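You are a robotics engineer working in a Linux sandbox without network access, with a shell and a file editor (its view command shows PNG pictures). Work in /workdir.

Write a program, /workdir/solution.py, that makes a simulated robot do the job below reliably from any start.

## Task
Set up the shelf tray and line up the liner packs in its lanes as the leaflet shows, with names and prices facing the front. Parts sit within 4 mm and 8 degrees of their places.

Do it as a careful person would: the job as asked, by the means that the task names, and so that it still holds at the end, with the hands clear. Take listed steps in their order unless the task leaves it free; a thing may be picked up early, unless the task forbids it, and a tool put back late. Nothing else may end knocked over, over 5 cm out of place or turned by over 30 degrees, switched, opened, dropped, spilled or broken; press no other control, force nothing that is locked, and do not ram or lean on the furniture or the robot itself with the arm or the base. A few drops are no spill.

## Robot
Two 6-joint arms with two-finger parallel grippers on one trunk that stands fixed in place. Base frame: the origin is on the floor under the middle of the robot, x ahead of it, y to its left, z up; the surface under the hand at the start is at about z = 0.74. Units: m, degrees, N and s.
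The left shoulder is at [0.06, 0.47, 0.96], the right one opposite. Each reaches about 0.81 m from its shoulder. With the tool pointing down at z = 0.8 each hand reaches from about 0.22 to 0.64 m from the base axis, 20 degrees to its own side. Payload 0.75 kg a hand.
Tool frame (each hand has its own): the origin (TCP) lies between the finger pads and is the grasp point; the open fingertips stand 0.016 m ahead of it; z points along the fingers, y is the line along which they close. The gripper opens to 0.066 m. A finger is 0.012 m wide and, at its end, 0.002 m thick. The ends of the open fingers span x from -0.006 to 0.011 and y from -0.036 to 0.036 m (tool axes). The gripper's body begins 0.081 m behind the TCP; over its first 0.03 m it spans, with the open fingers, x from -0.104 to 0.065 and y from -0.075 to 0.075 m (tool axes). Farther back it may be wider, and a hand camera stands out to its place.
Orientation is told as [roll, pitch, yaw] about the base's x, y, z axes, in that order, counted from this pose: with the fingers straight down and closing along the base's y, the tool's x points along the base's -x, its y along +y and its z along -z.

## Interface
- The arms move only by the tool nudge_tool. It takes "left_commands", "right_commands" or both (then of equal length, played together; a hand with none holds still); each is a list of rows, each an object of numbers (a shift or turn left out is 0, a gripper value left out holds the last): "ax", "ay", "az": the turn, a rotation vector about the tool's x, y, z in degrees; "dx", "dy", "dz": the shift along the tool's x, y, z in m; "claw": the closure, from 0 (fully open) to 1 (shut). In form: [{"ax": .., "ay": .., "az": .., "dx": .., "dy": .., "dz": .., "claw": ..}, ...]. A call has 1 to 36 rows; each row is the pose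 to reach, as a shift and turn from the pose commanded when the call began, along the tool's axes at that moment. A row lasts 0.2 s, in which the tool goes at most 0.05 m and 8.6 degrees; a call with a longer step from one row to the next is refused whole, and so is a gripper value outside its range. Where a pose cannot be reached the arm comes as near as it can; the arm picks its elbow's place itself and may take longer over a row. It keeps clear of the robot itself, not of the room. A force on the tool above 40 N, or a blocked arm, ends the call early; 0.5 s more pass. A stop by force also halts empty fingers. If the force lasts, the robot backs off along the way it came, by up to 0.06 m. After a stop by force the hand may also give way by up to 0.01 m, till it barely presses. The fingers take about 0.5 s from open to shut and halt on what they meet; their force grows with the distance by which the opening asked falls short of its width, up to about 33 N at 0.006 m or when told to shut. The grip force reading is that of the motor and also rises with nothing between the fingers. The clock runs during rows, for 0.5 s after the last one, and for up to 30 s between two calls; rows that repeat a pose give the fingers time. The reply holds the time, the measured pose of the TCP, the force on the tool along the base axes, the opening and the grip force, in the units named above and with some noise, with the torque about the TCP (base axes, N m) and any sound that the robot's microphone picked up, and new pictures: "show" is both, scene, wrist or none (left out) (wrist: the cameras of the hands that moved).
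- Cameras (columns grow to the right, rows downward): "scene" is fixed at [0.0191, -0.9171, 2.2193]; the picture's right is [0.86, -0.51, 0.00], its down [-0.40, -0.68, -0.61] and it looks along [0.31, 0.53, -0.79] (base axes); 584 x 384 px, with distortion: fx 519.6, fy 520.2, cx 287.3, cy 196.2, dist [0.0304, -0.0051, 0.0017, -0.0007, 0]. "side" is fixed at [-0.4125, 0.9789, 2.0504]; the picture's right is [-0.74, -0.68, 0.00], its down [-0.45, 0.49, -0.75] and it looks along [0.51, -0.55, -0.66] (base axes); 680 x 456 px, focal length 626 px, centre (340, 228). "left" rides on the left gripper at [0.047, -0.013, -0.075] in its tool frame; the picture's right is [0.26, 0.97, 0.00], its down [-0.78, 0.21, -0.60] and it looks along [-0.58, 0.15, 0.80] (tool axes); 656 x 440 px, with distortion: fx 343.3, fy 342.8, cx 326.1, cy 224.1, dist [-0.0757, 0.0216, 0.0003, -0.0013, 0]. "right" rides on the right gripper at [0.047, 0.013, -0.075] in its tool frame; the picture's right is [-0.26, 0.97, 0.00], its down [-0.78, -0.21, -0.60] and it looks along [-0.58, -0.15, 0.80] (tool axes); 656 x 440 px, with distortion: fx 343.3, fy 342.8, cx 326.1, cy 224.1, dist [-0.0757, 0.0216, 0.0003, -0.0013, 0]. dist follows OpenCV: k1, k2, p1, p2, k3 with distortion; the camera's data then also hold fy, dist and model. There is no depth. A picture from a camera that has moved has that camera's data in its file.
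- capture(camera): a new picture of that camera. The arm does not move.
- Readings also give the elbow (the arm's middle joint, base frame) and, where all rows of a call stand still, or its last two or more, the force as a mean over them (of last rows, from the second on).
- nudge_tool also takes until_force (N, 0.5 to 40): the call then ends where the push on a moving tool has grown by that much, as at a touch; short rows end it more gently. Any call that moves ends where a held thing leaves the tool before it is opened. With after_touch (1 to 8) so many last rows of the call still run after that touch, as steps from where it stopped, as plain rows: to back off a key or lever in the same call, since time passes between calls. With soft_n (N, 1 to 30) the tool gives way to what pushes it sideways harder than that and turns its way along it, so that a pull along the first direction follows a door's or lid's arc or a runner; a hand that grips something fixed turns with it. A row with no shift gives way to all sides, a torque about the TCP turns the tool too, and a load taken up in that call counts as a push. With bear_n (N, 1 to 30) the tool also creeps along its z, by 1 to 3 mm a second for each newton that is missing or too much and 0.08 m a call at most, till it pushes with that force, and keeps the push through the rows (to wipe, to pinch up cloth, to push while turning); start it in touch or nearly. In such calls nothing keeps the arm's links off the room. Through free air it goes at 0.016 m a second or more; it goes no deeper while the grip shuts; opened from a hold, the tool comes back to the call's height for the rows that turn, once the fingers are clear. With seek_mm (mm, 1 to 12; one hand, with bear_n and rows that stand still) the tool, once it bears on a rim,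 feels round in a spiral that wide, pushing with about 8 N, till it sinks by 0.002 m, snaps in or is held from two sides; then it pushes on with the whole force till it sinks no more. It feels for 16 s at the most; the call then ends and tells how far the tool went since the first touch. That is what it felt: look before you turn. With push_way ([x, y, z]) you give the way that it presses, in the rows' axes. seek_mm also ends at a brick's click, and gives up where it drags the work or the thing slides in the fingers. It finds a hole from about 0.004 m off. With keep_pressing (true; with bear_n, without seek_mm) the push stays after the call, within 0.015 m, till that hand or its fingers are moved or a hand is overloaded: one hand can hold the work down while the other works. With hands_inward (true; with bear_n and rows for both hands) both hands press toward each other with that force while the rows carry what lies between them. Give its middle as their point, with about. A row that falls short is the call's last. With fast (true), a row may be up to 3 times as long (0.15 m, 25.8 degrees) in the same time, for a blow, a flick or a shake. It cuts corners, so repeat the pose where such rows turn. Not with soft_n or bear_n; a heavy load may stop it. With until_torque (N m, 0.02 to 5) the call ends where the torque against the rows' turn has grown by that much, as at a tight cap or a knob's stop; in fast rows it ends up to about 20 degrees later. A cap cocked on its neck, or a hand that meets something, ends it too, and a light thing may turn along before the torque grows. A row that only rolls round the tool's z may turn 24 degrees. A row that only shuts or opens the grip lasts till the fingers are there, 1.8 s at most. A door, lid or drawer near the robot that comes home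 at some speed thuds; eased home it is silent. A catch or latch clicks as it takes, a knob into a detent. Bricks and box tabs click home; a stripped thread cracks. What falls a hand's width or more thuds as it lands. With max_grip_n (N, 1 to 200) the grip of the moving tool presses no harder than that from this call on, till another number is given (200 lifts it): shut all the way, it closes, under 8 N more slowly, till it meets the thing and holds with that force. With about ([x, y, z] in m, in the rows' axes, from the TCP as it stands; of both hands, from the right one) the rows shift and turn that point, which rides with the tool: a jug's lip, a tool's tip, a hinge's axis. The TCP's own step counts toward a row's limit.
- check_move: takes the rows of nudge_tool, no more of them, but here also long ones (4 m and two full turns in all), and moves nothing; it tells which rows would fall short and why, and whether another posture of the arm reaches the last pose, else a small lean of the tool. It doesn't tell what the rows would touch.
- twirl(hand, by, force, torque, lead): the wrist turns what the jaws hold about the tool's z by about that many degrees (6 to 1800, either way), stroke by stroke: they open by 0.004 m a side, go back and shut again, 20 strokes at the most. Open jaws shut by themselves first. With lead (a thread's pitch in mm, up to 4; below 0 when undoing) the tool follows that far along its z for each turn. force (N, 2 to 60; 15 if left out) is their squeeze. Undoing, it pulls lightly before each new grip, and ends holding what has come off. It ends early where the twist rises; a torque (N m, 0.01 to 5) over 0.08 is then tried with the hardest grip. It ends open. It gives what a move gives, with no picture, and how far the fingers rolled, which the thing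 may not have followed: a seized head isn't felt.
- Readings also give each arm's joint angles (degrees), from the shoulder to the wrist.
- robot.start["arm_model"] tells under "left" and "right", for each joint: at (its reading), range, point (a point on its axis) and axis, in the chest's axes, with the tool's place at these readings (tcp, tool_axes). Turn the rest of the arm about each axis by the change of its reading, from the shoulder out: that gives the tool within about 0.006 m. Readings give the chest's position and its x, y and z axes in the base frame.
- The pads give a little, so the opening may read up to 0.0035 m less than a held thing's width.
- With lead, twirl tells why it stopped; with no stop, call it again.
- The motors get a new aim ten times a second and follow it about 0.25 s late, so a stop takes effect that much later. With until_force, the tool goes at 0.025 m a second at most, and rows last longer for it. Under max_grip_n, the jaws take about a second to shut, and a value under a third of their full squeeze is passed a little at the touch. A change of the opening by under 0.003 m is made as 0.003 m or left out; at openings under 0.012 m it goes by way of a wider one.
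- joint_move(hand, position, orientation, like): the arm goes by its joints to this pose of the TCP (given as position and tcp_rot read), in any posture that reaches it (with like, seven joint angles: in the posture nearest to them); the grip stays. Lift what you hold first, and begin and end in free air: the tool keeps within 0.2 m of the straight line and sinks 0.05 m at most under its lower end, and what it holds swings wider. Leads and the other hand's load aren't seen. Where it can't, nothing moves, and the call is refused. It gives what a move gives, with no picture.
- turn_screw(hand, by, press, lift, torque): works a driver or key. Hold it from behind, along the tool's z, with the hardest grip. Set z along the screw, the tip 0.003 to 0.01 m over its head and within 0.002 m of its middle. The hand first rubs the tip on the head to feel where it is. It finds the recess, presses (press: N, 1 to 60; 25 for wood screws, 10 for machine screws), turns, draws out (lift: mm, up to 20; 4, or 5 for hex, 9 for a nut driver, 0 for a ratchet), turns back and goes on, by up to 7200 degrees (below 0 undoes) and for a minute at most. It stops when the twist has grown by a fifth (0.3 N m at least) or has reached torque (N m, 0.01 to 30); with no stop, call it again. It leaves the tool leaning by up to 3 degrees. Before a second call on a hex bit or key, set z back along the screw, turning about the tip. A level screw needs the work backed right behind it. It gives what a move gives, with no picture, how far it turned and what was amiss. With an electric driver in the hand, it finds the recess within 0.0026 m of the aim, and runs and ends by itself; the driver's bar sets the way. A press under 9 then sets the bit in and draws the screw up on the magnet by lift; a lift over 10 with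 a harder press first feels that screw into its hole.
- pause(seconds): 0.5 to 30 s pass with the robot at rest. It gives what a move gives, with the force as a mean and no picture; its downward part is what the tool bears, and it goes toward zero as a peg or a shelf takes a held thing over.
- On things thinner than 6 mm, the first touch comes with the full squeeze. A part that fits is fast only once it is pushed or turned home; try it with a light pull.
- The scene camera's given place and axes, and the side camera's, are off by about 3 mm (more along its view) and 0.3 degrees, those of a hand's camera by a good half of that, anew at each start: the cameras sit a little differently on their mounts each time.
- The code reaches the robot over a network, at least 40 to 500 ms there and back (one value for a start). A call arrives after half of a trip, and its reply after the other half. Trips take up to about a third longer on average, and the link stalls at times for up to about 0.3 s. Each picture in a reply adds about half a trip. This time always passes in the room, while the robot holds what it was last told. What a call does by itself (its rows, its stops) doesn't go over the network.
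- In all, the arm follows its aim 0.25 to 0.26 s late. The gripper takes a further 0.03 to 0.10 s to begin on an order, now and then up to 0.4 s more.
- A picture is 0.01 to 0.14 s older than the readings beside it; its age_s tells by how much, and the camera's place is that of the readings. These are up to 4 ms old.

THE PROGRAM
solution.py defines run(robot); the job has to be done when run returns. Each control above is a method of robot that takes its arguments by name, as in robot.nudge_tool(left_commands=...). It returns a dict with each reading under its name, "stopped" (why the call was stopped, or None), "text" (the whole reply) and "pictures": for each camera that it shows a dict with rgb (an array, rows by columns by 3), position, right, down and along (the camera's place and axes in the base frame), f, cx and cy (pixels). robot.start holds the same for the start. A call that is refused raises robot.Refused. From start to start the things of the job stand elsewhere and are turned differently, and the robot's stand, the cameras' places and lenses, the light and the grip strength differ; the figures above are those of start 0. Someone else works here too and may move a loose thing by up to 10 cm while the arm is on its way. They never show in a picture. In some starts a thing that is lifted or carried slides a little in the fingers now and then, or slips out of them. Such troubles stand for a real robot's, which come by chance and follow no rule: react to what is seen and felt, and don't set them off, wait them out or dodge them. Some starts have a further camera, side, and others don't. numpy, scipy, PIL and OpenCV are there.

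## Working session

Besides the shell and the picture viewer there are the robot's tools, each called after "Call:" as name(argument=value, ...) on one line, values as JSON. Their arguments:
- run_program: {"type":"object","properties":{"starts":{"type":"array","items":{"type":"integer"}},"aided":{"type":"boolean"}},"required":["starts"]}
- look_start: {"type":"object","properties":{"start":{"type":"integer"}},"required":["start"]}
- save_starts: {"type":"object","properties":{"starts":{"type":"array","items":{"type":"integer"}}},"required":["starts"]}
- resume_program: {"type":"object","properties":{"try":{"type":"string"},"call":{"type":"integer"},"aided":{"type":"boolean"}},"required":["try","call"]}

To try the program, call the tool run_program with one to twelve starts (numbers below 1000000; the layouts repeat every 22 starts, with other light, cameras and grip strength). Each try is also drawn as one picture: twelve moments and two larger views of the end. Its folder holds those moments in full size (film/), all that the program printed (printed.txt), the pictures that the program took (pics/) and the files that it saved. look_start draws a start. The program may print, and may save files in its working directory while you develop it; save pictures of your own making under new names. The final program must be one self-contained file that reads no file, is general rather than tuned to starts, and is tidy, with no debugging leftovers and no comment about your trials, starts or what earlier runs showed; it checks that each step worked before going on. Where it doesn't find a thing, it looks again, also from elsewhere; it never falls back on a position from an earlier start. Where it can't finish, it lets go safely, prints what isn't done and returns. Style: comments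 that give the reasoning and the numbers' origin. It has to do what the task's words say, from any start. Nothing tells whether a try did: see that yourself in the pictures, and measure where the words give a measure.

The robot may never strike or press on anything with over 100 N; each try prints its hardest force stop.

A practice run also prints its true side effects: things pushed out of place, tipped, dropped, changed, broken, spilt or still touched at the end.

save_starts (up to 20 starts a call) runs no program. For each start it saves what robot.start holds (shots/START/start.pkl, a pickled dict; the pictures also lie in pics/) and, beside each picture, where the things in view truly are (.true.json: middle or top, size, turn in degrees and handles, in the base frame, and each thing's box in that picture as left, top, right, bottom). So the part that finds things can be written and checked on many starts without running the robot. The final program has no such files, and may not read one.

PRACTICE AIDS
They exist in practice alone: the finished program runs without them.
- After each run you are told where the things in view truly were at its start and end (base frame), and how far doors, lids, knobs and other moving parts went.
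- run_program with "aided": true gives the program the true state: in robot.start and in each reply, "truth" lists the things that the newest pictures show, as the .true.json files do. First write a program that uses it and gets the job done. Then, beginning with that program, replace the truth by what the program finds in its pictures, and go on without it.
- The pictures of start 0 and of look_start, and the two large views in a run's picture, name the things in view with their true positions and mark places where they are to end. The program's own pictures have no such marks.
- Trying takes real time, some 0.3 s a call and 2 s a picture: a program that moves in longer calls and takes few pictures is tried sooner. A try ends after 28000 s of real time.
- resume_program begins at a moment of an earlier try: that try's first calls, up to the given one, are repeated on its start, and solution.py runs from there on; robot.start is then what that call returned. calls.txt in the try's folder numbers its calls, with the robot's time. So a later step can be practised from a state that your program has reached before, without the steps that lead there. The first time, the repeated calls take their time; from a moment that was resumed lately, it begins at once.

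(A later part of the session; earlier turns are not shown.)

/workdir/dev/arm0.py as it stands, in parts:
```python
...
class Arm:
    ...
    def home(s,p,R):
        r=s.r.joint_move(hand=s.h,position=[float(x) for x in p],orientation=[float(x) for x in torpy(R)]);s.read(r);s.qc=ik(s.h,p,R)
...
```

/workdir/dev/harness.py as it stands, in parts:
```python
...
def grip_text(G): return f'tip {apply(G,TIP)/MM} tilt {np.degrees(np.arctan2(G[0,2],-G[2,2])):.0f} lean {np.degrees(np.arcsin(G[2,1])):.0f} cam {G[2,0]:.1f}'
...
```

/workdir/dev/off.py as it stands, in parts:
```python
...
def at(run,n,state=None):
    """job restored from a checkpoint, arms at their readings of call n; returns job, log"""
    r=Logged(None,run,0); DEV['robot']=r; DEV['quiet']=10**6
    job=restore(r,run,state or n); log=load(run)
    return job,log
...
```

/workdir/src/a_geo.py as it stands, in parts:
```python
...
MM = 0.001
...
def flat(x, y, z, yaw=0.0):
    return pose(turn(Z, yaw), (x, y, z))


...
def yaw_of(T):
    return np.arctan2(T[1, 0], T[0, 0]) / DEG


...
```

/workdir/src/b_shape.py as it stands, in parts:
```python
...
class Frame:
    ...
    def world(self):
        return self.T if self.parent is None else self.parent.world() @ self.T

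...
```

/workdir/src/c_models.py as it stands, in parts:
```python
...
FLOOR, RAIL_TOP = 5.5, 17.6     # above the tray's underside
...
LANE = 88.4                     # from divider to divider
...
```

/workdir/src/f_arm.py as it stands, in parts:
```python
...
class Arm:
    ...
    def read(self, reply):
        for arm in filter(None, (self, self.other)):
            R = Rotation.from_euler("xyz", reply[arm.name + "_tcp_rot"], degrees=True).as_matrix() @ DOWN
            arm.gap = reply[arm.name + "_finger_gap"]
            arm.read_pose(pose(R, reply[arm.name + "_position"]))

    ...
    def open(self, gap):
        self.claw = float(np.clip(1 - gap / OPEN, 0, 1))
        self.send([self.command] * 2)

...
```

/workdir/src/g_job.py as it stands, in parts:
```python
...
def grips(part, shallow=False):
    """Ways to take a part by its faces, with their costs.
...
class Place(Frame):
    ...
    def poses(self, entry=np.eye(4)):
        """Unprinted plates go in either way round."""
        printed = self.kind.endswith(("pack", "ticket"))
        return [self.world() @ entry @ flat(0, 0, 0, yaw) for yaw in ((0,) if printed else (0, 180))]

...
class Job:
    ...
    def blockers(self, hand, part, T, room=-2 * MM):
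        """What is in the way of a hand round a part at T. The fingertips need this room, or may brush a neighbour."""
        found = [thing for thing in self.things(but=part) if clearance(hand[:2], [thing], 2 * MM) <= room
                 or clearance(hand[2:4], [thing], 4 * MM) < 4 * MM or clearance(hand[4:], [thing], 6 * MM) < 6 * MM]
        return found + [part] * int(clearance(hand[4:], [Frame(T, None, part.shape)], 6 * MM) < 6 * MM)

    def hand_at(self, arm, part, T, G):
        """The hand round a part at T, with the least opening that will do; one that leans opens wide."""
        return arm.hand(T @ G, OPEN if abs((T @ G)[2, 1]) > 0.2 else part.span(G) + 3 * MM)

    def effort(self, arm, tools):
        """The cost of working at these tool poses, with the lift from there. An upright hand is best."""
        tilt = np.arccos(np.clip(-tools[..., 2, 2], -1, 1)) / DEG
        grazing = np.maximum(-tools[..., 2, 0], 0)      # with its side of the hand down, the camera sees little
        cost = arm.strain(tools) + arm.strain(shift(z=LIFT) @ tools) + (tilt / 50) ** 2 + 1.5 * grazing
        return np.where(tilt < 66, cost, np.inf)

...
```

```bash
cd /workdir && cat src/f_arm.py
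```

```text
# ---------------------------------------------------------------- the arms

# The arms' build, as in robot.start["arm_model"]. Joint angles (degrees) are counted alike for both arms.
SHOULDER = np.array([0.06, 0.47, 0.96])
UPPER, FORE, HAND, BEND = 0.30594, 0.3, 0.1997, 11.31
FLANGE = np.array([[0.0, 0, 1], [0, 1, 0], [-1, 0, 0]])
# Inside the joints' ranges. An elbow straighter than 39 degrees turns the joints' friction into a force reading
# near the 40 N stop, and a wrist straighter than 18 is close to its singular pose.
LOW = np.array([-120, -70, 39, -110, 18, -165])
HIGH = np.array([120, 66, 140, 110, 118, 165])
SLACK = np.array([8, 4, 8, 8, 7, 8])    # how far a move that was planned inside these limits may still pass them
LIFT = 85 * MM          # carries a part's underside over the tallest one, the 70 mm back plate
# Spread of what the readings don't know: joint zeros (degrees), the shoulder's place (m) and lean (degrees),
# sag of joints 2 to 5 (degrees per N m), lengths of upper arm and forearm, and the fingers' place (m).
UNKNOWN = np.r_[[2.5] * 6, [7 * MM] * 3, [0.3] * 2, [0.3] * 4, [1.5 * MM] * 5]
RANDOM = np.random.default_rng(0)


class Stuck(Exception):
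    """A step that can't be done."""


def chain(side, q, stretch=(0, 0)):
    """The poses of upper arm, forearm and tool; the links run along their x."""
    upper = pose(turn(Z, q[0]) @ turn(Y, q[1] + BEND - 90), SHOULDER * (1, side, 1))
    fore = upper @ pose(turn(Y, q[2] - BEND), (UPPER + stretch[0]) * X)
    wrist = pose(turn(X, q[3]) @ turn(Y, q[4]) @ turn(X, q[5]) @ FLANGE, (FORE + stretch[1]) * X)
    return upper, fore, fore @ wrist @ shift(z=HAND)


def solve(side, T):
    """Joint angles for one tool pose or an array of them; out of reach, the elbow comes out straight."""
    x, y, z = (T[..., :3, k] for k in range(3))
    w = T[..., :3, 3] - HAND * z - SHOULDER * (1, side, 1)
    swing, d = np.arctan2(w[..., 1], w[..., 0]), np.linalg.norm(w, axis=-1)
    bend = np.arccos(np.clip((d * d - UPPER ** 2 - FORE ** 2) / (2 * UPPER * FORE), -1, 1))
    lean = np.arccos(w[..., 2] / d) - np.arctan2(FORE * np.sin(bend), UPPER + FORE * np.cos(bend))
    ahead = np.stack([np.sin(lean + bend) * np.cos(swing), np.sin(lean + bend) * np.sin(swing), np.cos(lean + bend)], -1)
    across = np.stack([-np.sin(swing), np.cos(swing), 0 * swing], -1)
    q = [swing, lean - BEND * DEG, bend + BEND * DEG,
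         np.arctan2((across * z).sum(-1), (np.cross(across, ahead) * z).sum(-1)),
         np.arccos(np.clip((ahead * z).sum(-1), -1, 1)), np.arctan2((ahead * y).sum(-1), -(ahead * x).sum(-1))]
    return np.stack(q, -1) / DEG


def levers(side, q):
    """How far out the elbow, the wrist and the tool's direction bear on joints 2 to 5 under gravity."""
    upper, fore, tool = chain(side, q)
    axes = np.array([upper[:3, 1], upper[:3, 1], fore[:3, 0], fore[:3, :3] @ turn(X, q[3])[:, 1]])
    return axes @ np.cross(Z, [UPPER * upper[:3, 0], FORE * fore[:3, 0], tool[:3, 2]]).T


def true_pose(side, q, errors):
    zero, place, lean, sag, stretch, tip = np.split(errors, [6, 9, 11, 15, 17])
    # Torque (N m) from about 1 kg each of upper arm, forearm and hand.
    torque = (levers(side, q) * [(24, 14, 0.8), (0, 14, 0.8), (0, 0, 0.8), (0, 0, 0.8)]).sum(1)
    shoulder = shift(*SHOULDER * (1, side, 1))
    stand = shoulder @ pose(turn(np.r_[lean, 0], 1), place) @ inv(shoulder)
    return stand @ chain(side, q + zero + np.r_[0, sag * torque, 0], stretch)[2] @ shift(*tip)


def play(side, q):
    """Where each joint comes to rest from its command: the middle, and how far it trails that either way.

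    Gravity sets the middle and friction the trail, which grows with the shoulder's load (fitted to slow sweeps).
    """
    arms = levers(side, q)
    load = arms[0] @ (1, 0.75, 0.07) - 0.4
    return (np.array([0, 1.33 + 3.2 * load, 0.45, 0.5 * arms[2, 2], -0.08 + 0.6 * arms[3, 2], 0]),
            np.array([0.16, 1.15 + 1.9 * load, 0.43, 0.17, 0.28, 0.18]))


class Arm:
    """An arm that is steered by where its tool truly is."""

    def __init__(self, robot, name):
        self.robot, self.name, self.side = robot, name, 1 if name == "left" else -1
        self.errors, self.doubt = np.zeros(len(UNKNOWN)), np.diag(UNKNOWN ** 2)
        self.tool, self.mount = Frame(np.eye(4)), camera_mount(self.side)
        self.bias = np.zeros((2, 6))        # what play() misses of the middle and of the trail
        self.drag = np.zeros(6)             # how far a load holds the joints back
        self.other, self.claw, self.stop = None, 0.0, None
        self.whim = 0       # chance in the choice of poses, so that a step that failed is tried another way
        self.held, self.origin = None, None     # the part in the fingers, and where it stood
        self.read(robot.start)
        self.command, self.command_known = self.q, False
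        self.lens = self.view(robot.start["pictures"][name])
        # The place given with a picture is that of the readings, but for a fixed shift in the base frame.
        self.camera_shift = camera_pose(robot.start["pictures"][name])[:3, 3] - (chain(self.side, self.q)[2] @ self.mount)[:3, 3]

    def read(self, reply):
        for arm in filter(None, (self, self.other)):
            R = Rotation.from_euler("xyz", reply[arm.name + "_tcp_rot"], degrees=True).as_matrix() @ DOWN
            arm.gap = reply[arm.name + "_finger_gap"]
            arm.read_pose(pose(R, reply[arm.name + "_position"]))

    def read_pose(self, T):
        self.q = solve(self.side, T)
        self.tool.T = self.pose_at(self.q)

    def pose_at(self, q):
        return true_pose(self.side, q, self.errors)

    def joints(self, T):
        """The joint readings at which the tool truly has this pose."""
        aim = shift(*-self.errors[6:9]) @ T
        for _ in range(4):
            q = solve(self.side, aim) - self.errors[:6]
            aim = T @ inv(self.pose_at(q)) @ aim
        return q

    def strain(self, T):
        """A cost for each of an array of tool poses: low with room to spare, infinite beyond the limits."""
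        q = solve(self.side, shift(*-self.errors[6:9]) @ T) - self.errors[:6]
        room = np.minimum(q - LOW, HIGH - q)
        cost = 2 * (np.maximum(1 - room / (10, 6, 14, 20, 15, 25), 0) ** 2).sum(-1)
        # The wrist keeps off the trunk, and the hand's body off the robot's stand (check_move: x 0.175, z 0.86).
        wrist = T[..., :3, 3] - HAND * T[..., :3, 2]
        x, _, z = np.moveaxis(T[..., :3, :3] @ box((-115, 65), (-75, 75), (-125, -81)).T + T[..., :3, 3:], -2, 0)
        clear = (np.hypot(wrist[..., 0], wrist[..., 1]) > 0.22) & ((x > 0.185) | (z > 0.885)).all(-1)
        return np.where((room.min(-1) > 0) & clear, cost + self.whim * RANDOM.random(cost.shape), np.inf)

    def hand(self, T=None, gap=None):
        """The hand as things, now or at another pose: both fingertips, both knuckles, the body."""
        tool, gap = Frame(self.tool.T if T is None else T), self.gap if gap is None else gap
        fingers = [Frame(shift(y=s * gap / 2), tool, FINGERS[s][k]) for k in (0, 1) for s in (-1, 1)]
        return fingers + [Frame(np.eye(4), tool, BODY)]

    def limbs(self, q=None):
        """The whole arm as things, with what it holds."""
        q = self.q if q is None else q
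        T = self.pose_at(q)
        things = self.hand(T) + [Frame(link, None, LINK) for link in chain(self.side, q)[:2]]
        return things + ([Frame(T @ self.held.T, None, self.held.shape)] if self.held else [])

    # ------------------------------------------------------------ seeing

    def picture(self):
        """A new picture. Its camera data update the pose, since the wrist creeps a little after a move."""
        picture = self.robot.capture(camera=self.name)["pictures"][self.name]
        self.read_pose(shift(*-self.camera_shift) @ camera_pose(picture) @ inv(camera_mount(self.side)))
        return picture

    def view(self, picture=None):
        view = View(picture or self.picture(), Frame(self.mount, Frame(self.tool.T)))
        view.hide(self.hand()[:4])
        return view

    def fit_mount(self, pictures):
        """Finds the camera's place on the hand from the open fingers, which stay sharp in the pictures' mean."""
        mean = dict(pictures[0], rgb=np.mean([p["rgb"] for p in pictures], 0))
        view, hand = View(mean, Frame(camera_mount(self.side))), self.hand(np.eye(4), OPEN)
        view.hide([Frame(finger.T, None, Shape([(finger.shape.corners[:8], "robot")])) for finger in hand[2:4]])
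        backdrop = Frame(np.eye(4), None, Shape([(box((-3e3, 3e3), (-3e3, 3e3), (500, 510)), "mat")], 9.0))
        good = Fit(view, hand[:2], hand[:2] + [backdrop], view.frame, spread(1.4, 0.12), least=0.5).good
        self.mount = view.frame.T
        return good

    def learn(self, picture, q, tray, scene):
        """Improves the estimate of the arm's errors from a picture of the tray (a Kalman filter's step)."""
        self.tool.T = T = self.pose_at(q)
        view = self.view(picture)
        G = np.array([difference(T, true_pose(self.side, q, self.errors + 1e-3 * e)) / (1e-3 * e.sum())
                      for e in np.diag(UNKNOWN)]).T
        prior = G @ self.doubt @ G.T + spread(0.2, 0.04)
        fit = Fit(view, [tray], scene, view.frame.parent, prior, least=0.7)
        good = fit.good and fit.count > 120
        if good:
            gain = self.doubt @ G.T @ np.linalg.inv(prior)
            change = gain @ fit.moved
            self.errors = self.errors + change
            # A twentieth of the change stays in doubt, as the step is only linear.
            self.doubt = self.doubt - gain @ (prior - fit.covariance) @ gain.T + np.diag((change / 20) ** 2)
        self.tool.T = self.pose_at(self.q)
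        return good

    # ------------------------------------------------------------ moving

    def jump(self, q):
        """Moves by joint_move, after which the commanded pose is known exactly. For free air only."""
        T = chain(self.side, q)[2]
        angles = Rotation.from_matrix(T[:3, :3] @ DOWN).as_euler("xyz", degrees=True)
        like = np.insert(q * (-self.side, 1, 1, -self.side, 1, -self.side), 2, 0)
        reply = self.robot.joint_move(hand=self.name, position=T[:3, 3].tolist(), orientation=angles.tolist(),
                                      like=like.tolist())
        self.read(reply)
        self.command, self.command_known = (self.q, False) if reply["stopped"] else (q, True)

    def send(self, commands, **options):
        """Plays joint commands as rows of nudge_tool. Returns whether all of them ran."""
        rows, at = [], self.command
        for command in commands:
            x = difference(chain(self.side, at)[2], chain(self.side, command)[2])
            n = int(max(np.linalg.norm(x[:3]) / 0.04, np.linalg.norm(x[3:]) / (7.5 * DEG))) + 1     # a row's limits
            rows += list(np.linspace(at, command, n + 1)[1:])
            at = command
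        for first in range(0, len(rows), 36):
            start, part = chain(self.side, self.command)[2], rows[first:first + 36]
            steps = [difference(start, chain(self.side, q)[2]) / (1, 1, 1, DEG, DEG, DEG) for q in part]
            plain = [dict(zip(("dx", "dy", "dz", "ax", "ay", "az"), x.tolist()), claw=self.claw) for x in steps]
            reply = self.robot.nudge_tool(**{self.name + "_commands": plain}, **options)
            self.read(reply)
            self.command, self.stop = part[-1], reply["stopped"]
            if self.stop:       # the next rows count from where the tool has come to rest
                self.command, self.command_known = self.q, False
                return False
            if any("out of reach" in key for key in reply):
                self.command, self.command_known = self.q - play(self.side, self.q)[0], False
                raise Stuck(f"the {self.name} arm falls short")
        return True

    def follow(self, path, learn=True):
        """Leads the joints through these readings, each commanded beyond its aim by the play of its direction."""
        moves = np.abs(path - self.q).max(0) > (0.05, 0.08, 0.1, 0.15, 0.15, 0.15)      # else not worth a move
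        q, commands = self.q, []
        for aim in np.where(moves, path, self.q):
            way = np.sign(aim - q)
            middle, trail = play(self.side, aim)
            middle = middle + self.drag + self.bias[0]
            lag = middle - way * (trail + self.bias[1])
            commands += [aim - lag] if commands else [q - lag, aim - lag]       # takes up the play before moving
            q = aim
        # The last row puts each command in the middle of its play, where the joint neither creeps nor is jogged.
        if not self.send(commands + commands[-1:] * 2 + [q - middle]):
            return False
        if learn:       # slowly, since most of a single miss is chance
            self.bias += 0.07 * np.clip(self.q - q, -0.4, 0.4) * [np.abs(way), -way]
        return True

    def line(self, T, pace=15 * MM, learn=True):
        """Moves the tool straight to a pose, by pace a row."""
        start, x = self.tool.T, difference(self.tool.T, T)
        n = int(max(np.linalg.norm(x[:3]) / pace, np.linalg.norm(x[3:]) / (5 * DEG))) + 1
        path = np.array([self.joints(start @ step(x * (k + 1) / n)) for k in range(n)])
        if (np.minimum(path - LOW, HIGH - path) < np.minimum(np.minimum(self.q - LOW, HIGH - self.q) - 1, -SLACK)).any():
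            raise Stuck(f"the {self.name} arm doesn't reach")
        return self.follow(path, learn)

    def miss(self, T, points):
        """How far points that ride with the tool (tool axes) are from where they would be with the tool at T."""
        return apply(self.tool.T, points) - apply(T, points)

    def settle(self, T, points, within, pace=15 * MM):
        """Moves to a pose in free air and corrects until the points are within that distance, seen from above."""
        for _ in range(5):
            self.line(T, pace)
            miss = self.miss(T, points)
            blocked = self.stop or miss[:, 2].max() > 9 * MM       # free moves end up to 6 mm high
            if blocked or (np.linalg.norm(miss[:, :2], axis=1).max() < within and np.abs(miss[:, 2]).max() < 2 * within):
                break
        return not self.stop and np.linalg.norm(miss, axis=1).max() < 4 * within

    def rise(self):
        """Lifts the fingertips, and what they hold, straight up until they are over all parts."""
        for _ in range(4):      # friction in the joints can stop a move
            lowest = min(apply(thing.world(), thing.shape.corners)[:, 2].min()
                         for thing in filter(None, self.hand()[:2] + [self.held]))
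            if lowest > MAT_TOP + LIFT - 10 * MM:
                return
            self.line(shift(z=MAT_TOP + LIFT - lowest) @ self.tool.T)
        raise Stuck(f"the {self.name} hand doesn't come up")

    def grips(self, span):
        """Whether the opening fits a part of that size: a 3 mm plate reads 1.9 mm, and empty fingers 0."""
        return max(span - 9 * MM, 0.8 * MM) < self.gap < span + 5.5 * MM

    def open(self, gap):
        self.claw = float(np.clip(1 - gap / OPEN, 0, 1))
        self.send([self.command] * 2)

    def shut(self, force):
        self.claw = 1.0
        self.send([self.command] * 4, max_grip_n=force)
```

```bash
cd /workdir && cat src/c_models.py | head -175; cat dev/off.py; cat mk.sh
```

```text
# ---------------------------------------------------------------- the kit (mm, measured in close-up pictures)

MAT_TOP = 0.748                 # m; the mat is 8 mm thick and lies on the table
FLOOR, RAIL_TOP = 5.5, 17.6     # above the tray's underside
BACK_X, FENCE_X, TICKET_X = 137.9, -122.0, -136.8       # the cross slots, from the tray's middle
LANE = 88.4                     # from divider to divider
PACK_X = (97.0, 37.8, -21.4, -80.6)                     # four packs spread evenly over a lane, as drawn
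KINDS = {                       # length, thickness, height, colour
    "back plate": (192, 3, 70, "black"), "divider": (245, 3, 42, "teal"), "fence": (192, 3, 38, "yellow"),
    "plain ticket": (56, 3, 36, "plain"), "rose ticket": (56, 3, 36, "rose"),
    "plain pack": (73, 51, 59, "film"), "rose pack": (73, 51, 59, "film"),
}


def part_shape(kind, standing):
    """A part's solids; on the mat, the blocks of its stand and their shade hide a plate's lowest 10 mm."""
    length, thickness, height, colour = KINDS[kind]
    x, y = np.array([-0.5, 0.5]) * length, np.array([-0.5, 0.5]) * thickness
    solids = [(box(x, y, (0, height)), colour)]
    if colour in ("teal", "yellow"):        # the lower edge is bevelled
        solids = [(np.r_[box(x, y / 5, (0,)), box(x, y, (5, height))], colour)]
    if colour == "black":       # its glossy top edge shows light or dark, so the outline is put halfway across it
        solids = [(np.r_[box(x, y, (0, height - 5)), box(x, (0,), (height,))], colour)]
    if colour == "plain":       # only its top edge and its printed face are lighter than the mat
        solids = [(box(x, y, (0, height)), "shade"), (box(x * 1.001, y * 1.01, (height, height + 0.1)), "white"),
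                  (box(x * 1.001, (y[0] - 0.1, y[0]), (0, height - 0.1)), colour)]
    if standing and colour != "film":
        solids.append((box(x * 1.005, y * 1.2, (0, 10)), "film"))
    return Shape(solids)


SHAPES = {(kind, standing): part_shape(kind, standing) for kind in KINDS for standing in (False, True)}


# The ways in which a pack can rest: upright, on its back, on its front, upside down and on either end.
RESTS = [turn(X, 0), turn(X, -90), turn(X, 90), turn(X, 180), turn(Y, 90), turn(Y, -90)]


class Part(Frame):
    """A plate, ticket or pack. Origin: the middle of its underside; x runs along it; any print faces -y."""

    def __init__(self, kind, T, standing=True):
        super().__init__(T, None, SHAPES[kind, standing])
        self.kind, self.is_pack = kind, kind.endswith("pack")
        self.length, self.thickness, self.height = self.size = np.array(KINDS[kind][:3]) * MM

    def ends(self):
        """The ends of its underside, in its parent's frame."""
        return apply(self.T, box((-0.5, 0.5), (0,), (0,)) * self.length / MM)

    def middle(self):
        return apply(self.world(), self.height / 2 * Z)

    def rest(self):
        """Which of the RESTS it is nearest to."""
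        return int(np.argmax([R[2] @ self.world()[2, :3] for R in RESTS]))

    def resting(self, T, rest):
        """Its pose when it rests in one of these ways with its middle over the level pose T."""
        return T @ pose(RESTS[rest], np.abs(RESTS[rest][2]) @ self.size / 2 * Z) @ shift(z=-self.height / 2)

    def yaw(self):
        return yaw_of(self.world()[:3, :3] @ RESTS[self.rest()].T)

    def level(self, z):
        """Sets it squarely on ground at that height, so that the errors of one fit after another don't add up."""
        self.put(self.resting(flat(*self.middle()[:2], z, self.yaw()), self.rest()), self.parent)

    def span(self, G):
        """Its size between the fingers of a tool at G; if these lean, one tip and the other's pad meet it."""
        square = np.abs(G[:3, 1])
        return self.size[square.argmax()] + self.is_pack * 12 * MM * np.sqrt(max(1 - square.max() ** 2, 0))


def tray_shape():
    def rail(x, y, bevel, bevel_height):
        inner = [(a + bevel, b - bevel) for a, b in (sorted(x), sorted(y))]
        return np.r_[box(x, y, (FLOOR, RAIL_TOP - bevel_height)), box(*inner, (RAIL_TOP,))], "rail"

    def slot_floor(x, y):
        return box(x, y, (FLOOR, FLOOR + 0.5)), "rail"

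    solids = [(box((-145.7, 145.3), (-102, 102), (FLOOR - 0.1, FLOOR)), "white"),
              (box((-145.68, 145.28), (-101.98, 101.98), (0, FLOOR - 0.2)), "shade")]
    for x, y, half in ((BACK_X, 0, 97.5), (FENCE_X, 0, 97.5), (TICKET_X, LANE / 2, 29.3), (TICKET_X, -LANE / 2, 29.3)):
        solids.append(slot_floor((x - 4, x + (10 if y else 4)), (y - half, y + half)))
        for s in (-1, 1):
            solids.append(rail((x + 2 * s, x + 5.85 * s), (y - half, y + half), 1.6, 2.5))
            solids.append(rail((x - 5.9, x + 5.9), (y + half * s, y + (half + 3.85) * s), 1.6, 2.5))
    for y, x in itertools.product((-LANE, 0, LANE), ((-116, -84.7), (100.5, 132))):
        solids.append(slot_floor(x, (y - 2, y + 2)))
        solids += [rail(x, (y + 1.8 * s, y + 4.75 * s), 1.3, 3.2) for s in (-1, 1)]
    return Shape(solids)


def mat_shape():
    """The mat, the table round it and the leaflet that leans behind it; origin in the middle of its top."""
    return Shape([(box((-169.7, 169.7), (-430, 430), (-0.1, 0)), "mat"),
                  (box((-169.68, 169.68), (-429.98, 429.98), (-8, -0.2)), "rim"),
                  (box((169.7, 182), (-430, 430), (-8, -7)), "shade"),
                  (box((-340, 300), (-900, 600), (-40, -8)), "table"),
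                  (np.r_[box((178, 183), (-205, 205), (-8,)), box((258, 263), (-205, 205), (265,))], "leaflet")], 1.0)


PRINTS = {                      # the film, the light wave, the dark wave and lettering
    "plain pack": ((205, 220, 235), (125, 170, 215), (25, 75, 150)),
    "rose pack": ((230, 100, 150), (232, 175, 205), (125, 25, 65)),
}


def pack_face(kind, rest, x, y):
    """The colours of the face that is up in one of the RESTS, at places (mm) from its middle."""
    film, light, dark = np.array(PRINTS[kind], float)
    rgb, label, ink = np.ones(x.shape + (3,)) * film, COLOURS["white"], (0, 0, 0)
    if rest < 2:        # top and front have the same print: the name, a line of text and two waves
        y = y * (1, 51 / 59)[rest]
        rgb[y < -13.3 - 1.8 * np.cos((x + 7.2) * 2 * np.pi / 23.7)] = light
        rgb[y < -18.4 + 1.8 * np.cos((x + 2.5) * 2 * np.pi / 23.7)] = dark
        patches = [(18.4, 8.8, 2.5, dark, 0.47), (25.1, -0.8, 1.9, dark, 0.4)]
    elif rest == 2:     # the back: a label with a bar code, small print and a heading
        patches = [(21.5, 13.5, 12.5, label, 1), (17, 12.3, 7.8, ink, 0.5), (29, -8.5, 6.5, dark, 0.15), (27.5, -22.5, 2.3, dark, 0.45)]
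    elif rest == 3:     # the underside: a label with two lines
        patches = [(26, 0, 13, label, 1), (22, 4.5, 1.8, ink, 0.3), (13.7, -6.3, 1.8, ink, 0.2)]
    else:               # an end: the seam
        patches = [(6, 0, 26, light, 0.6)]
    for half_width, middle, half_height, colour, cover in patches:
        inside = (np.abs(x) < half_width) & (np.abs(y - middle) < half_height)
        rgb[inside] += cover * (colour - rgb[inside])
    return rgb


def pack_print(kind, blur, pitch):
    """Points on a pack's domed top and their colours."""
    x, y = np.meshgrid(np.arange(-36, 36.1, 0.5), np.arange(-28, 28.1, 0.5))
    rgb, n = cv2.GaussianBlur(pack_face(kind, 0, x, y), (0, 0), 2 * blur), round(2 * pitch)
    x, y, rgb = (a[12:97:n, 12:133:n] for a in (x, y, rgb))     # 6 mm clear of the rounded edges
    off_centre = 1.0 if kind == "plain pack" else 1.7
    return np.dstack([x + off_centre, y, 63 - 3.0 * (x / 36) ** 2 - 3.7 * (y / 25) ** 2]) * MM, rgb


def tint(kind, rgb):
    """How strongly pixels have the hue of a pack's print, whatever the light: blue over red, or red over green."""
    more, less = (2, 0) if kind == "plain pack" else (0, 1)
    return np.log((rgb[..., more] + 10) / (rgb[..., less] + 10))


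# ---------------------------------------------------------------- the hand (mm, tool axes)

def finger_shapes(side):
    """The wedge of a finger and its knuckle, from the pad's place (side: +1 or -1 along y)."""
    wedge = np.r_[box((-1.55, 8.4), (0, 1.8), (16,)),
                  np.array([(-20.75, 5.2, -38), (15.4, 5.2, -38), (19.1, 25.4, -38), (-10, 25.4, -38)]) * MM]
    knuckle = [box((6, 25), (4, 28), (-64, -45)), np.r_[wedge[4:], box((-28, 16), (7, 32), (-81,))]]
    return [Shape([(p * (1, side, 1), "robot") for p in solids], spacing)
            for solids, spacing in (([wedge], 2 * MM), (knuckle, 8 * MM))]


FINGERS = {side: finger_shapes(side) for side in (-1, 1)}
TIP = np.array([3.4, 0, 16]) * MM       # between the ends of the fingers
OPEN = 0.066
# The body as the robot's description bounds it, the camera beside it, and the wrist behind both.
BODY = Shape([(box((-104, 65), (-75, 75), (-125, -81)), "robot"), (box((48, 68), (-35, 35), (-81, -76)), "robot"),
              (box((-50, 60), (-45, 45), (-230, -125)), "robot")], 12 * MM)
LINK = Shape([(box((-20, 320), (-45, 45), (-45, 45)), "robot")], 20 * MM)       # upper arm or forearm


def camera_mount(side):
    """The described place of a hand's camera (side: +1 left, -1 right)."""
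    return pose(turn(Z, 165.15 * side) @ turn(Y, 36.62) @ turn(Z, -90), np.array([47.2, -12.45 * side, -75.45]) * MM)
# offline helper: exec src + harness
exec(open('/workdir/dev/vz.py').read())
exec(open('/workdir/dev/harness.py').read())
def load(run): return pickle.load(open(f'/workdir/runs/{run}/log.pkl','rb'))
def thaw(r): return Logged.thaw(None,r)
def calibrated(run):
    """A job after locate_tray and calibration, replayed."""
    r=Logged(None,run,10**6); DEV['robot']=r; DEV['quiet']=10**6
    job=Job(r); c=pickle.load(open('/workdir/dev/cal009.pkl' if run=='009_start0' else f'/workdir/runs/{run}/cal.pkl','rb'))
    job.tray.T=job.home=c[2]; job.mat.put(job.tray.T@shift(2*MM))
    for a,x in zip(job.arms,c): a.errors,a.doubt,a.mount=x
    return job,r
def views(job,log,a,b):
    for k in range(a,min(b,len(log))):
        n,kw,r=log[k]
        for arm in job.arms:
            if arm.name+'_position' in r: arm.read(r)
        if n=='capture' and kw['camera'] in('left','right'):
            arm=job.arms[kw['camera']=='right']; p=thaw(r)['pictures'][arm.name]
            arm.read_pose(shift(*-arm.camera_shift)@camera_pose(p)@inv(camera_mount(arm.side)))
            yield k,arm,arm.view(p)
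def true_plates(job):
    T=job.home
    L=[('divider',38,-160,0),('divider',38,-210,0),('divider',38,-260,0),('back plate',38,-313.5,0),('fence',38,-370,0),('rose ticket',-132,-200,-90),('plain ticket',-132,-310,-90)]
    return [Part(k,T@flat(x*MM,y*MM,0,a)) for k,x,y,a in L]
def commands(log):
    """(k, side, command rows in joints, q before, q after, reply)"""
    at={};q={}
    def rd(r,h,s): return solve(s,pose(Rotation.from_euler("xyz", r[h + "_tcp_rot"], degrees=True).as_matrix() @ DOWN,r[h+'_position']))
    for k,(n,kw,r) in enumerate(log):
        for h,s in (('left',1),('right',-1)):
            if h+'_position' not in r: continue
            new=rd(r,h,s)
            if n=='joint_move' and kw['hand']==h:
                at[h]=pose(Rotation.from_euler("xyz", kw['orientation'], degrees=True).as_matrix() @ DOWN,kw['position'])
            if n=='nudge_tool' and h+'_commands' in kw:
                Ts=[at[h]@step(np.array([row.get(c,0) for c in ("dx", "dy", "dz", "ax", "ay", "az")])*(1,1,1,DEG,DEG,DEG)) for row in kw[h+'_commands']]
                yield k,s,np.array([solve(s,at[h])]+[solve(s,T) for T in Ts]),q[h],new,r
                at[h]=Ts[-1] if not r['stopped'] else chain(s,new)[2]
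            q[h]=new
def jac(s,q):
    T=chain(s,q)[2];J=[]
    for e in np.eye(6):
        U=chain(s,q+1e-4*e)[2];J.append(np.r_[U[:3,3]-T[:3,3],rotvec(U[:3,:3]@T[:3,:3].T)]/(1e-4*DEG))
    return np.array(J).T
def plot(x,y,c=None,title='',W=400,H=300):
    im=np.full((H,W,3),255,'uint8');x=np.asarray(x,float);y=np.asarray(y,float)
    if not len(x): return im
    lo=np.array([x.min(),y.min()]);hi=np.array([x.max(),y.max()])+1e-9
    P=lambda a,b:(int(30+(a-lo[0])/(hi[0]-lo[0])*(W-40)),int(H-20-(b-lo[1])/(hi[1]-lo[1])*(H-45)))
    cv2.line(im,P(lo[0],0),P(hi[0],0),(200,200,200));cv2.line(im,P(0,lo[1]),P(0,hi[1]),(200,200,200))
    pal=[(255,0,0),(0,0,255),(0,160,0),(0,160,255),(200,0,200),(0,0,0)]
    for i in range(len(x)): cv2.circle(im,P(x[i],y[i]),2,pal[int(c[i])%6 if c is not None else 0],-1)
    cv2.putText(im,f'x {lo[0]:.2f}..{hi[0]:.2f}  y {lo[1]:.2f}..{hi[1]:.2f}',(30,H-4),0,.45,(0,0,0));cv2.putText(im,title,(60,14),0,.5,(0,0,0))
    return im
def torques(s,q,r):
    h='left' if s>0 else 'right'; J=jac(s,q); T=chain(s,q)[2]
    Jw=J[:3]+np.cross(J[3:].T,-HAND*T[:3,2]).T
    return np.r_[(Jw.T@r[h+'_force'])[:3],(J[3:].T@r[h+'_torque'])[3:]]
def at(run,n,state=None):
    """job restored from a checkpoint, arms at their readings of call n; returns job, log"""
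    r=Logged(None,run,0); DEV['robot']=r; DEV['quiet']=10**6
    job=restore(r,run,state or n); log=load(run)
    return job,log
def view_at(job,log,n):
    k=max(k for k in range(n) if 'left_position' in log[k][2]); job.arms[0].read(log[k][2])
    return next(views(job,log,n,n+1))[1:]
def meas(run): return pickle.load(open(f'/workdir/runs/{run}/meas.pkl','rb'))
def rebuild(log,m):
    """(job, arm, view, part) just before a logged measurement"""
    r=Logged.__new__(Logged); r.robot=None; r.log=log[:m['call']+1]; r.old=[]; r.Refused=Exception; r.start=r.last=thaw(log[0][2]); DEV['robot']=r; DEV['quiet']=10**6
    job=Job(r); d=m['before']
    for a,s in zip(job.arms,d['arms']): a.__dict__.update(s); a.tool.T=a.pose_at(a.q)
    job.tray.T,job.home=d['tray'],d['home']; job.mat.put(d['mat'])
    for kind,T,tag,standing in d['parts']:
        p=Part(kind,T,standing); p.parent=job.tray if tag=='tray' else None if tag is None else job.arms[tag].tool; job.parts.append(p)
        if tag in (0,1): job.arms[tag].held=p
    for p,k in zip(job.places,d['places']): p.part=None if k is None else job.parts[k]
    arm=job.arms[m['arm']]; k=max(k for k in range(m['call']+1) if log[k][0]=='capture' and log[k][1]['camera']==arm.name)
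    job.truth=log[k][2]['truth']
    return job,arm,arm.view(thaw(log[k][2])['pictures'][arm.name]),None if m['part'] is None else job.parts[m['part']]
def true_of(job,part):
    c=apply(part.world(),part.height/2*Z); T=[t for t in job.truth if part.kind.split()[-1] in t['name']]
    return min(T,key=lambda t:np.linalg.norm(t['centre']-c)) if T else None
def true_tray(job): return next((t for t in job.truth if 'tray' in t['name']),None)
#!/bin/bash
# mk.sh 'python text defining run'
cd /workdir; cat src/[a-z]_*.py dev/harness.py > solution.py; echo "$1" >> solution.py; python3 -c "import ast;ast.parse(open('solution.py').read())"
```

```bash
cd /workdir && ls runs/032_start33/states; tail -40 runs/032_start33/say.txt | cut -c1-220; cat dev/harness.py | head -150
```

```text
112.pkl
137.pkl
164.pkl
190.pkl
285.pkl
348.pkl
405.pkl
490.pkl
67.pkl
85.pkl
[324]   released plain pack[454,-6,754,-90] true-est [0.3 0.4 1. ] yaw -90.0 tilt 0
[324] push right [  0.6 -11.5   0.1  -0.1   0.    0.2] tip [  0.  -30.   29.5] tilt 0 lean -0 cam 0.3
[348] DONE plain pack [ 0.8  1.4  0.8 -0.   0.   0.3] TRUE [1.2 1.2 1. ] yaw -90.0 tilt 0 t 826.8
[348] grasp L plain pack[674,338,748,36] tip [ 0.  0. 39.] tilt 30 lean -0 cam 0.5
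[361]  put at [-33.4  44.2   5.5] tip [ 0.6 -0.  38.5] tilt 30 lean -0 cam 0.5
[377]   released plain pack[395,-8,754,-90] true-est [-0.3  0.9  0.7] yaw -90.0 tilt 0
[377] slide [array([  2.4, -10.7,   0.7,  -0.1,  -0.1,  -0.2])]
[377] grasp L plain pack[395,-8,754,-90] tip [ 0.  0. 50.] tilt 12 lean -0 cam 0.2
[393]   released plain pack[394,-7,754,-91] true-est [-0.3  0.7  0.8] yaw -90.0 tilt 0
[393] push left [  1.3 -11.8   0.6  -0.2  -0.1  -0.4] tip [  0.  -30.   29.5] tilt 0 lean -0 cam 0.2
[405] DONE plain pack [ 1.4  0.1  0.5 -0.1 -0.1  0.3] TRUE [2.2 0.4 1. ] yaw -90.0 tilt 0 t 954.1
[405] grasp L rose pack[660,219,748,-97] tip [ 0.   0.  32.4] tilt 18 lean -14 cam 0.3
[416]  put at [  3.5 299.1  -0.2] tip [ 0.1 -0.  32.1] tilt 18 lean -11 cam 0.3
[432]   released rose pack[434,250,748,1] true-est [-1.2  0.1  0.3] yaw 1.0 tilt 0
[432] grasp L plain pack[659,114,748,-86] tip [ 0.   0.  32.4] tilt 42 lean -11 cam 0.7
[444]  put at [ 48.2 389.2  -0.4] tip [-0.2 -0.  33.4] tilt 42 lean -9 cam 0.7
[456]   released plain pack[480,338,748,-87] true-est [-2.  -0.3  0.2] yaw -87.0 tilt 0
[456] grasp L plain pack[480,338,748,-87] tip [ 0.  0. 39.] tilt 0 lean 0 cam 0.0
[467]  put at [-86.6  44.2   5.5] tip [ 0.5 -0.  38.7] tilt -0 lean 0 cam 0.0
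[479]   released plain pack[341,-5,753,-90] true-est [ 0.8 -0.3  1.2] yaw -90.0 tilt 0
[479] push left [-0.1 -5.7 -0.1 -0.1 -0.1  0.1] tip [  0.  -30.   29.5] tilt 0 lean 0 cam -0.4
[490] DONE plain pack [-0.7 -1.2  0.4 -0.1 -0.1  0.2] TRUE [-0.8 -0.4  1. ] yaw -90.0 tilt 0 t 1148.1
[490] FORGET rose pack[434,250,748,1] 
[490] FORGET rose pack[555,326,748,-92] 
[490] FORGET rose pack[449,116,748,-97] 
[490] FORGET rose pack[555,113,748,-91] 
[490] FREE HANDS after Stuck('the rose pack is out of reach')
[505] survey -> 15 missing []
[505] FORGET rose pack[554,115,748,-91] 
[505] FORGET rose pack[436,251,748,0] 
[505] FORGET rose pack[554,324,748,-90] 
[505] FORGET rose pack[447,114,748,-96] 
[505] FREE HANDS after Stuck('the rose pack is out of reach')
[525] survey -> 15 missing []
[525] FORGET rose pack[448,113,748,-96] 
[525] FORGET rose pack[554,114,748,-90] 
[525] FORGET rose pack[434,251,748,0] 
[525] FORGET rose pack[554,324,748,-90] 
[525] FREE HANDS after Stuck('the rose pack is out of reach')
[525] FREE HANDS after None


# ================================================================ dev harness
import pickle, time, os, glob, traceback
np.set_printoptions(precision=1, suppress=True, linewidth=200)
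def mmdeg(x): return np.r_[np.asarray(x)[:3]/MM,np.asarray(x)[3:]/DEG]
class EndOfLog(BaseException): pass
class Logged:
    """Wraps the robot: replays the first calls from a log, records the rest."""
    def __init__(s, robot, replay=None, n=0):
        s.robot=robot; s.log=[]; s.old=[]; s.Refused=robot.Refused if robot else type('Refused',(Exception,),{})
        if replay:
            d=pickle.load(open(f'/workdir/runs/{replay}/log.pkl','rb')); s.start=s.thaw(d[0][2]); s.old=d[1:n+1]; s.log=[d[0]]
        else:
            s.start=robot.start; s.log=[('start',{},s.freeze(robot.start))]
        s.last=s.start
    def freeze(s,r):
        return dict(r,text=r.get('text','')[-700:] if r.get('stopped') or 'sound' in r.get('text','') else '',pictures={k:dict(p,rgb=cv2.imencode('.png',np.asarray(p['rgb']))[1]) for k,p in r.get('pictures',{}).items()})
    def thaw(s,r): return dict(r,pictures={k:dict(p,rgb=cv2.imdecode(p['rgb'],1)) for k,p in r['pictures'].items()})
    def __getattr__(s,name):
        def call(**kw):
            k=len(s.log)-1
            if k<len(s.old):
                n0,kw0,r=s.old[k]
                if n0!=name or set(kw0)!=set(kw) or any(len(kw0[a])!=len(kw[a]) for a in kw if a.endswith('commands')): print('REPLAY DIVERGES at',k+1,n0,name); raise EndOfLog
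                s.log.append(s.old[k]); r=s.thaw(r); s.last=dict(s.last,**r); return r
            if s.robot is None: raise EndOfLog
            r=getattr(s.robot,name)(**kw); s.log.append((name,kw,s.freeze(r))); s.last=dict(s.last,**r)
            if r.get('stopped'): say('!! stopped:',r['stopped'][:110])
            for line in r['text'].split('\n'):
                if 'sound' in line or 'short' in line or 'reach' in line: say('!!',line[:150])
            return r
        return call
DEV=dict(robot=None,quiet=0,draw=None)
def main(r): real_run(r)
real_run=globals().get('run')
def ncall(): return len(DEV['robot'].log)-1
def say(*a):
    if ncall()>=DEV['quiet']:
        if DEV.get('file'):
            with open('say.txt','a') as f: print(f'[{ncall()}]',*a,file=f)
        if not DEV.get('file') or str(a[0]).startswith(('FORGET','FREE HANDS after S','!!')): print(f'[{ncall()}]',*a,flush=True)
def brief(a):
    if isinstance(a,Arm): return a.name[0].upper()
    if isinstance(a,(Part,Place)): return a.kind+str(np.r_[a.world()[:3,3]/MM,yaw_of(a.world())].round().astype(int).tolist()).replace(' ','')
    return None
def spy(cls,name,after=None,before=None):
    f=getattr(cls,name)
    def g(self,*a,**k):
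        if before: before(self,*a,**k)
        r=f(self,*a,**k)
        if after: after(r,self,*a,**k)
        return r
    setattr(cls,name,g)
def truth_of(part):
    c=apply(part.world(),part.height/2*Z); T=[t for t in DEV['robot'].last.get('truth',[]) if part.kind.split()[-1] in t['name']]
    if not T: return ''
    t=min(T,key=lambda t:np.linalg.norm(t['centre']-c)); return f"true-est {(t['centre']-c)/MM} yaw {t['yaw']} tilt {t['tilt']}"
def fit_done(r,self,view,things,scene,frame,prior,least=.6):
    what=things[0].kind if isinstance(things[0],Part) else 'tray' if len(things)==1 else 'fingers'
    say(f'    fit {what} {"ok" if self.good else "BAD"} {self.share:.2f} n={self.count} moved',mmdeg(self.moved),'sd',mmdeg(np.sqrt(np.diag(self.covariance)))) if DEV.get('fits') or (not self.good and DEV.get('bad')) else None
    if DEV['draw'] and ncall()>=DEV['quiet']: DEV['draw'](view,self,what)
spy(Fit,'__init__',fit_done)
spy(Job,'locate_tray',lambda r,s: say('tray at',s.tray.T[:2,3]/MM,yaw_of(s.tray.T)))
spy(Job,'calibrate',lambda r,s,a: say('calibrated',a.name,a.errors[:6],a.errors[6:9]/MM,'mount',mmdeg(difference(camera_mount(a.side),a.mount))))
spy(Job,'survey',lambda r,s,*a,**k: say('survey ->',len(s.parts),'missing',s.missing()))
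spy(Job,'drag_tray',lambda r,s,goal,*a,**k: say('tray off goal by',mmdeg(difference(goal,s.tray.T))))
spy(Job,'measure',lambda r,s,v,arm,p: say('   measure',arm.name[0],r,brief(p),'held' if p.parent in[a.tool for a in s.arms] else '',truth_of(p)) if DEV.get('more') or not r else None)
def grip_text(G): return f'tip {apply(G,TIP)/MM} tilt {np.degrees(np.arctan2(G[0,2],-G[2,2])):.0f} lean {np.degrees(np.arcsin(G[2,1])):.0f} cam {G[2,0]:.1f}'
spy(Job,'grasp',before=lambda s,arm,p,G: say('grasp',brief(arm),brief(p),grip_text(G)),after=lambda r,s,arm,p,G: say('  picked',r,'gap',round(arm.gap/MM,1)) if DEV.get('more') or not r else None)
spy(Job,'put',before=lambda s,arm,p,g: say(' put at',(inv(s.tray.T)@g)[:3,3]/MM,grip_text(inv(p.T))))
spy(Job,'release',lambda r,s,arm,p,T: say('  released',brief(p),truth_of(p) if p in s.parts else 'LOST'))
def fill_done(r,s,pl):
    if ncall()>DEV.get('fill0',0): say('DONE',pl.kind,mmdeg(pl.offset(pl.part)),truth_rel(pl),'t',DEV['robot'].last['time'])
spy(Job,'fill',fill_done,lambda s,pl: DEV.update(fill0=ncall()))
spy(Arm,'line',lambda r,s,T,*a,**k: say('      line',s.name[0],'z %.0f'%((apply(T,TIP)[2]-MAT_TOP)/MM),'miss',s.miss(T,TIP)/MM,rotvec(s.tool.T[:3,:3]@T[:3,:3].T)/DEG,'F',DEV['robot'].last[s.name+'_force']) if DEV.get('lines') else None)
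def dev_run(robot,main,replay=None,n=0,**opts):
    DEV.update(opts); DEV['robot']=r=Logged(robot,replay,n); DEV['quiet']=opts.get('quiet',n); t0=time.process_time()
    try: main(r)
    except EndOfLog: print('end of log')
    except Exception: traceback.print_exc(file=__import__('sys').stdout)
    finally:
        print('calls',ncall(),'time',r.last['time'],'cpu',round(time.process_time()-t0))
        if robot: pickle.dump(r.log,open('log.pkl','wb')); pickle.dump(DEV.get('meas',[]),open('meas.pkl','wb'))
def save_cal(job): pickle.dump([(a.errors,a.doubt,a.mount) for a in job.arms]+[job.home],open('cal.pkl','wb'))
def save_fit(view,fit,what):
    im=(255*(np.clip(view.rgb[...,::-1],0,255)/255.)**0.7).astype('uint8').copy(); o=fit.outline
    T=fit.frame.T; fit.frame.T=fit.start@step(fit.moved)
    if len(o.thing):
        m=o.misfit() if hasattr(o,'edge') and len(o.edge)==len(o.thing) else None
        for i,p in enumerate(view.project(o.points())):
            c=(0,255,255) if m is None else ((0,255,0) if abs(m[i])<1.2 and o.clarity[i]>0.3 else (0,0,255))
            cv2.circle(im,tuple(np.round(p*16).astype(int)),14,c,-1,cv2.LINE_AA,4)
    fit.frame.T=T; cv2.putText(im,f'{what} {fit.share:.2f} {fit.count}',(5,40),0,.7,(0,255,255),2)
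    DEV['nfit']=DEV.get('nfit',0)+1; os.makedirs('fits',exist_ok=True); cv2.imwrite(f'fits/{ncall():04d}_{DEV["nfit"]:03d}_{what.replace(" ","")}.jpg',im)
ARM_STATE='errors doubt mount bias drag claw command command_known q gap'.split()
def checkpoint(job):
    if any(a.held for a in job.arms): return
    d=dict(arms=[{k:getattr(a,k) for k in ARM_STATE} for a in job.arms],tray=job.tray.T,mat=job.mat.world(),home=job.home,
           parts=[(p.kind,p.world(),p.parent is job.tray,p.shape is SHAPES[p.kind,True]) for p in job.parts],
           places=[job.parts.index(p.part) if p.part else None for p in job.places])
    os.makedirs('states',exist_ok=True); pickle.dump(d,open(f'states/{ncall()}.pkl','wb'))
def restore(r,run,n):
    """The job as it stood after call n of a try."""
    job=Job(r); d=pickle.load(open(f'/workdir/runs/{run}/states/{n}.pkl','rb'))
    r.log=pickle.load(open(f'/workdir/runs/{run}/log.pkl','rb'))[:n+1]
    for a,s in zip(job.arms,d['arms']): a.__dict__.update(s); a.tool.T=a.pose_at(a.q)
    job.tray.T,job.home=d['tray'],d['home']; job.mat.put(d['mat']); job.searched=True
    for kind,T,inside,standing in d['parts']:
        p=Part(kind,T,standing); p.put(T,job.tray if inside else None); job.parts.append(p)
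    for p,k in zip(job.places,d['places']): p.part=None if k is None else job.parts[k]
    return job
spy(Job,'prepare',lambda r,s: save_cal(s))
def inspected(r,s,places):
    for pl in places:
        if pl.part: say('INSPECT',pl.kind,pl.filled(),mmdeg(pl.offset(pl.part)),truth_rel(pl))
spy(Job,'inspect',inspected)
spy(Job,'free_hands',before=lambda s: say('FREE HANDS after '+repr(__import__('sys').exc_info()[1])))
spy(Job,'forget',before=lambda s,p: say('FORGET',brief(p),'held' if p in[a.held for a in s.arms] else ''))
def truth_rel(pl):
    # the true offset of the nearest thing of that kind from the place, in the tray's frame, from the newest pictures
    seen={};tray=None
    for n,kw,r in DEV['robot'].log[::-1]:
        if not r.get('pictures') or not r.get('truth'): continue
        tray=tray or next((t for t in r['truth'] if 'tray' in t['name']),None)
        if not tray: continue
        T=flat(*tray['centre'][:2],MAT_TOP,tray['yaw']+90)@pl.T; c=apply(T,KINDS[pl.kind][2]*MM/2*Z)
        for t in r['truth']:
            if pl.kind.split()[-1] in t['name'] and np.linalg.norm(t['centre']-c)<.02: return f"TRUE {(T[:3,:3].T@(t['centre']-c))/MM} yaw {t['yaw']} tilt {t['tilt']}"
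    return ''
for _n in ('fill','pull_tray','push_tray','prepare','inspect'): spy(Job,_n,lambda r,s,*a: checkpoint(s))
def snapshot(job):
    tag=lambda p: 'tray' if p.parent is job.tray else None if p.parent is None else [a.tool for a in job.arms].index(p.parent)
    return dict(arms=[{k:getattr(a,k) for k in ('errors','mount','q','gap')} for a in job.arms],tray=job.tray.T,mat=job.mat.world(),home=job.home,
                parts=[(p.kind,p.T,tag(p),p.shape is SHAPES[p.kind,True]) for p in job.parts],places=[job.parts.index(p.part) if p.part in job.parts else None for p in job.places])
def m0(s,v,arm,p=None): DEV.setdefault('meas',[]).append(dict(call=ncall(),arm=s.arms.index(arm),part=s.parts.index(p) if p in s.parts else None,before=snapshot(s),by=__import__('sys')._getframe(2).f_code.co_name))
def m1(r,s,v,arm,p=None): DEV['meas'][-1].update(ok=bool(r),tray=s.tray.T,T=p.world() if p else None)
spy(Job,'measure',m1,m0); spy(Job,'see_tray',m1,m0)

spy(Job,'push',before=lambda s,pl,arm,G: say('push',arm.name,mmdeg(pl.offset(pl.part)),grip_text(G)))
spy(Job,'slide',before=lambda s,p,g: say('slide',[mmdeg(pl.offset(p)) for pl in s.places if pl.part is p]))
def go_on(run,n):
    def main(r):
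        job=restore(r,run,n)
        try:
            if not any(p.part for p in job.places): job.insist(job.pull_tray)
            if not job.places[12].part: job.complete(job.places[:-3]); job.insist(job.push_tray)
            job.complete(job.places)
        except Stuck as e: print('STUCK',e)
        job.free_hands()
```

```bash
cd /workdir && cat > t82.py <<'EOF'
exec(open('dev/off.py').read())
job,log=at('032_start33',490)
print('tray',job.tray.T[:3,3]/MM,yaw_of(job.tray.T),'home',job.home[:3,3]/MM)
for a in job.arms: print(a.name,a.errors[:6],a.errors[6:9]/MM)
pl=job.places[8]
pack=[p for p in job.parts if p.kind=='rose pack'][0]
G,cost=grips(pack)
def rep(name,T):
    out=[]
    for arm in job.arms:
        e=job.effort(arm,T@G)+cost/2
        ok=np.where(e<np.inf)[0]
        free=[k for k in ok if not job.blockers(job.hand_at(arm,pack,T,G[k]),pack,T)]
        out.append(f'{arm.name} reach {len(ok)} free {len(free)} '+(f'best {min(e[free]):.1f} '+grip_text(G[free[int(np.argmin(e[free]))]]) if free else ''))
    print(name,T[:3,3]/MM,round(yaw_of(T)),out)
rep('goal',pl.poses(pl.entry)[0])
for x in (-70,-30,10,50): 
    rep('lane',job.tray.T @ flat(x * MM, -LANE/2 * MM, FLOOR * MM, -90))
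for p in job.parts:
    if p.kind=='rose pack':
        pack=p; rep('pack',p.world())
EOF
python3 t82.py
```

```text
tray [427.7 -49.6 747.9] -0.3124061525802248 home [550.5 -51.1 748. ]
left [-0.3  0.1 -0.3  0.5  1.4 -3.1] [6.4 1.8 2.1]
right [-0.4 -0.8  0.3  0.8 -0.8  2.5] [-3.9 -1.8  0. ]
goal [512.4 -94.3 753.4] -90 ['left reach 10 free 0 ', 'right reach 67 free 38 best 0.1 tip [ 0.  0. 39.] tilt -18 lean 0 cam 0.3']
lane [357.4 -93.4 753.3] -90 ['left reach 47 free 19 best 0.2 tip [ 0.  0. 39.] tilt 24 lean -0 cam 0.4', 'right reach 124 free 92 best 0.0 tip [ 0.  0. 39.] tilt 0 lean 0 cam 0.0']
lane [397.4 -93.6 753.3] -90 ['left reach 32 free 10 best 0.4 tip [ 0.  0. 39.] tilt 30 lean -0 cam 0.5', 'right reach 115 free 84 best 0.0 tip [ 0.  0. 39.] tilt 0 lean 0 cam 0.0']
lane [437.4 -93.9 753.3] -90 ['left reach 21 free 4 best 1.2 tip [ 0.  0. 39.] tilt 36 lean -0 cam 0.6', 'right reach 110 free 81 best 0.0 tip [ 0.  0. 39.] tilt 0 lean 0 cam 0.0']
lane [477.4 -94.1 753.4] -90 ['left reach 22 free 0 ', 'right reach 93 free 62 best 0.0 tip [ 0.  0. 39.] tilt -6 lean 0 cam 0.1']
pack [434.2 249.9 748.2] 1 ['left reach 127 free 91 best 0.0 tip [ 0.  0. 39.] tilt 0 lean 0 cam 0.0', 'right reach 0 free 0 ']
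pack [554.9 325.9 748. ] -92 ['left reach 143 free 106 best 0.0 tip [ 0.  0. 39.] tilt 0 lean 0 cam 0.0', 'right reach 0 free 0 ']
pack [449.  116.  748.1] -97 ['left reach 126 free 55 best 0.0 tip [ 0.  0. 39.] tilt 0 lean 0 cam 0.0', 'right reach 13 free 0 ']
pack [554.6 113.2 747.8] -91 ['left reach 58 free 23 best 0.2 tip [ 0.  0. 39.] tilt 24 lean -0 cam 0.4', 'right reach 0 free 0 ']
```

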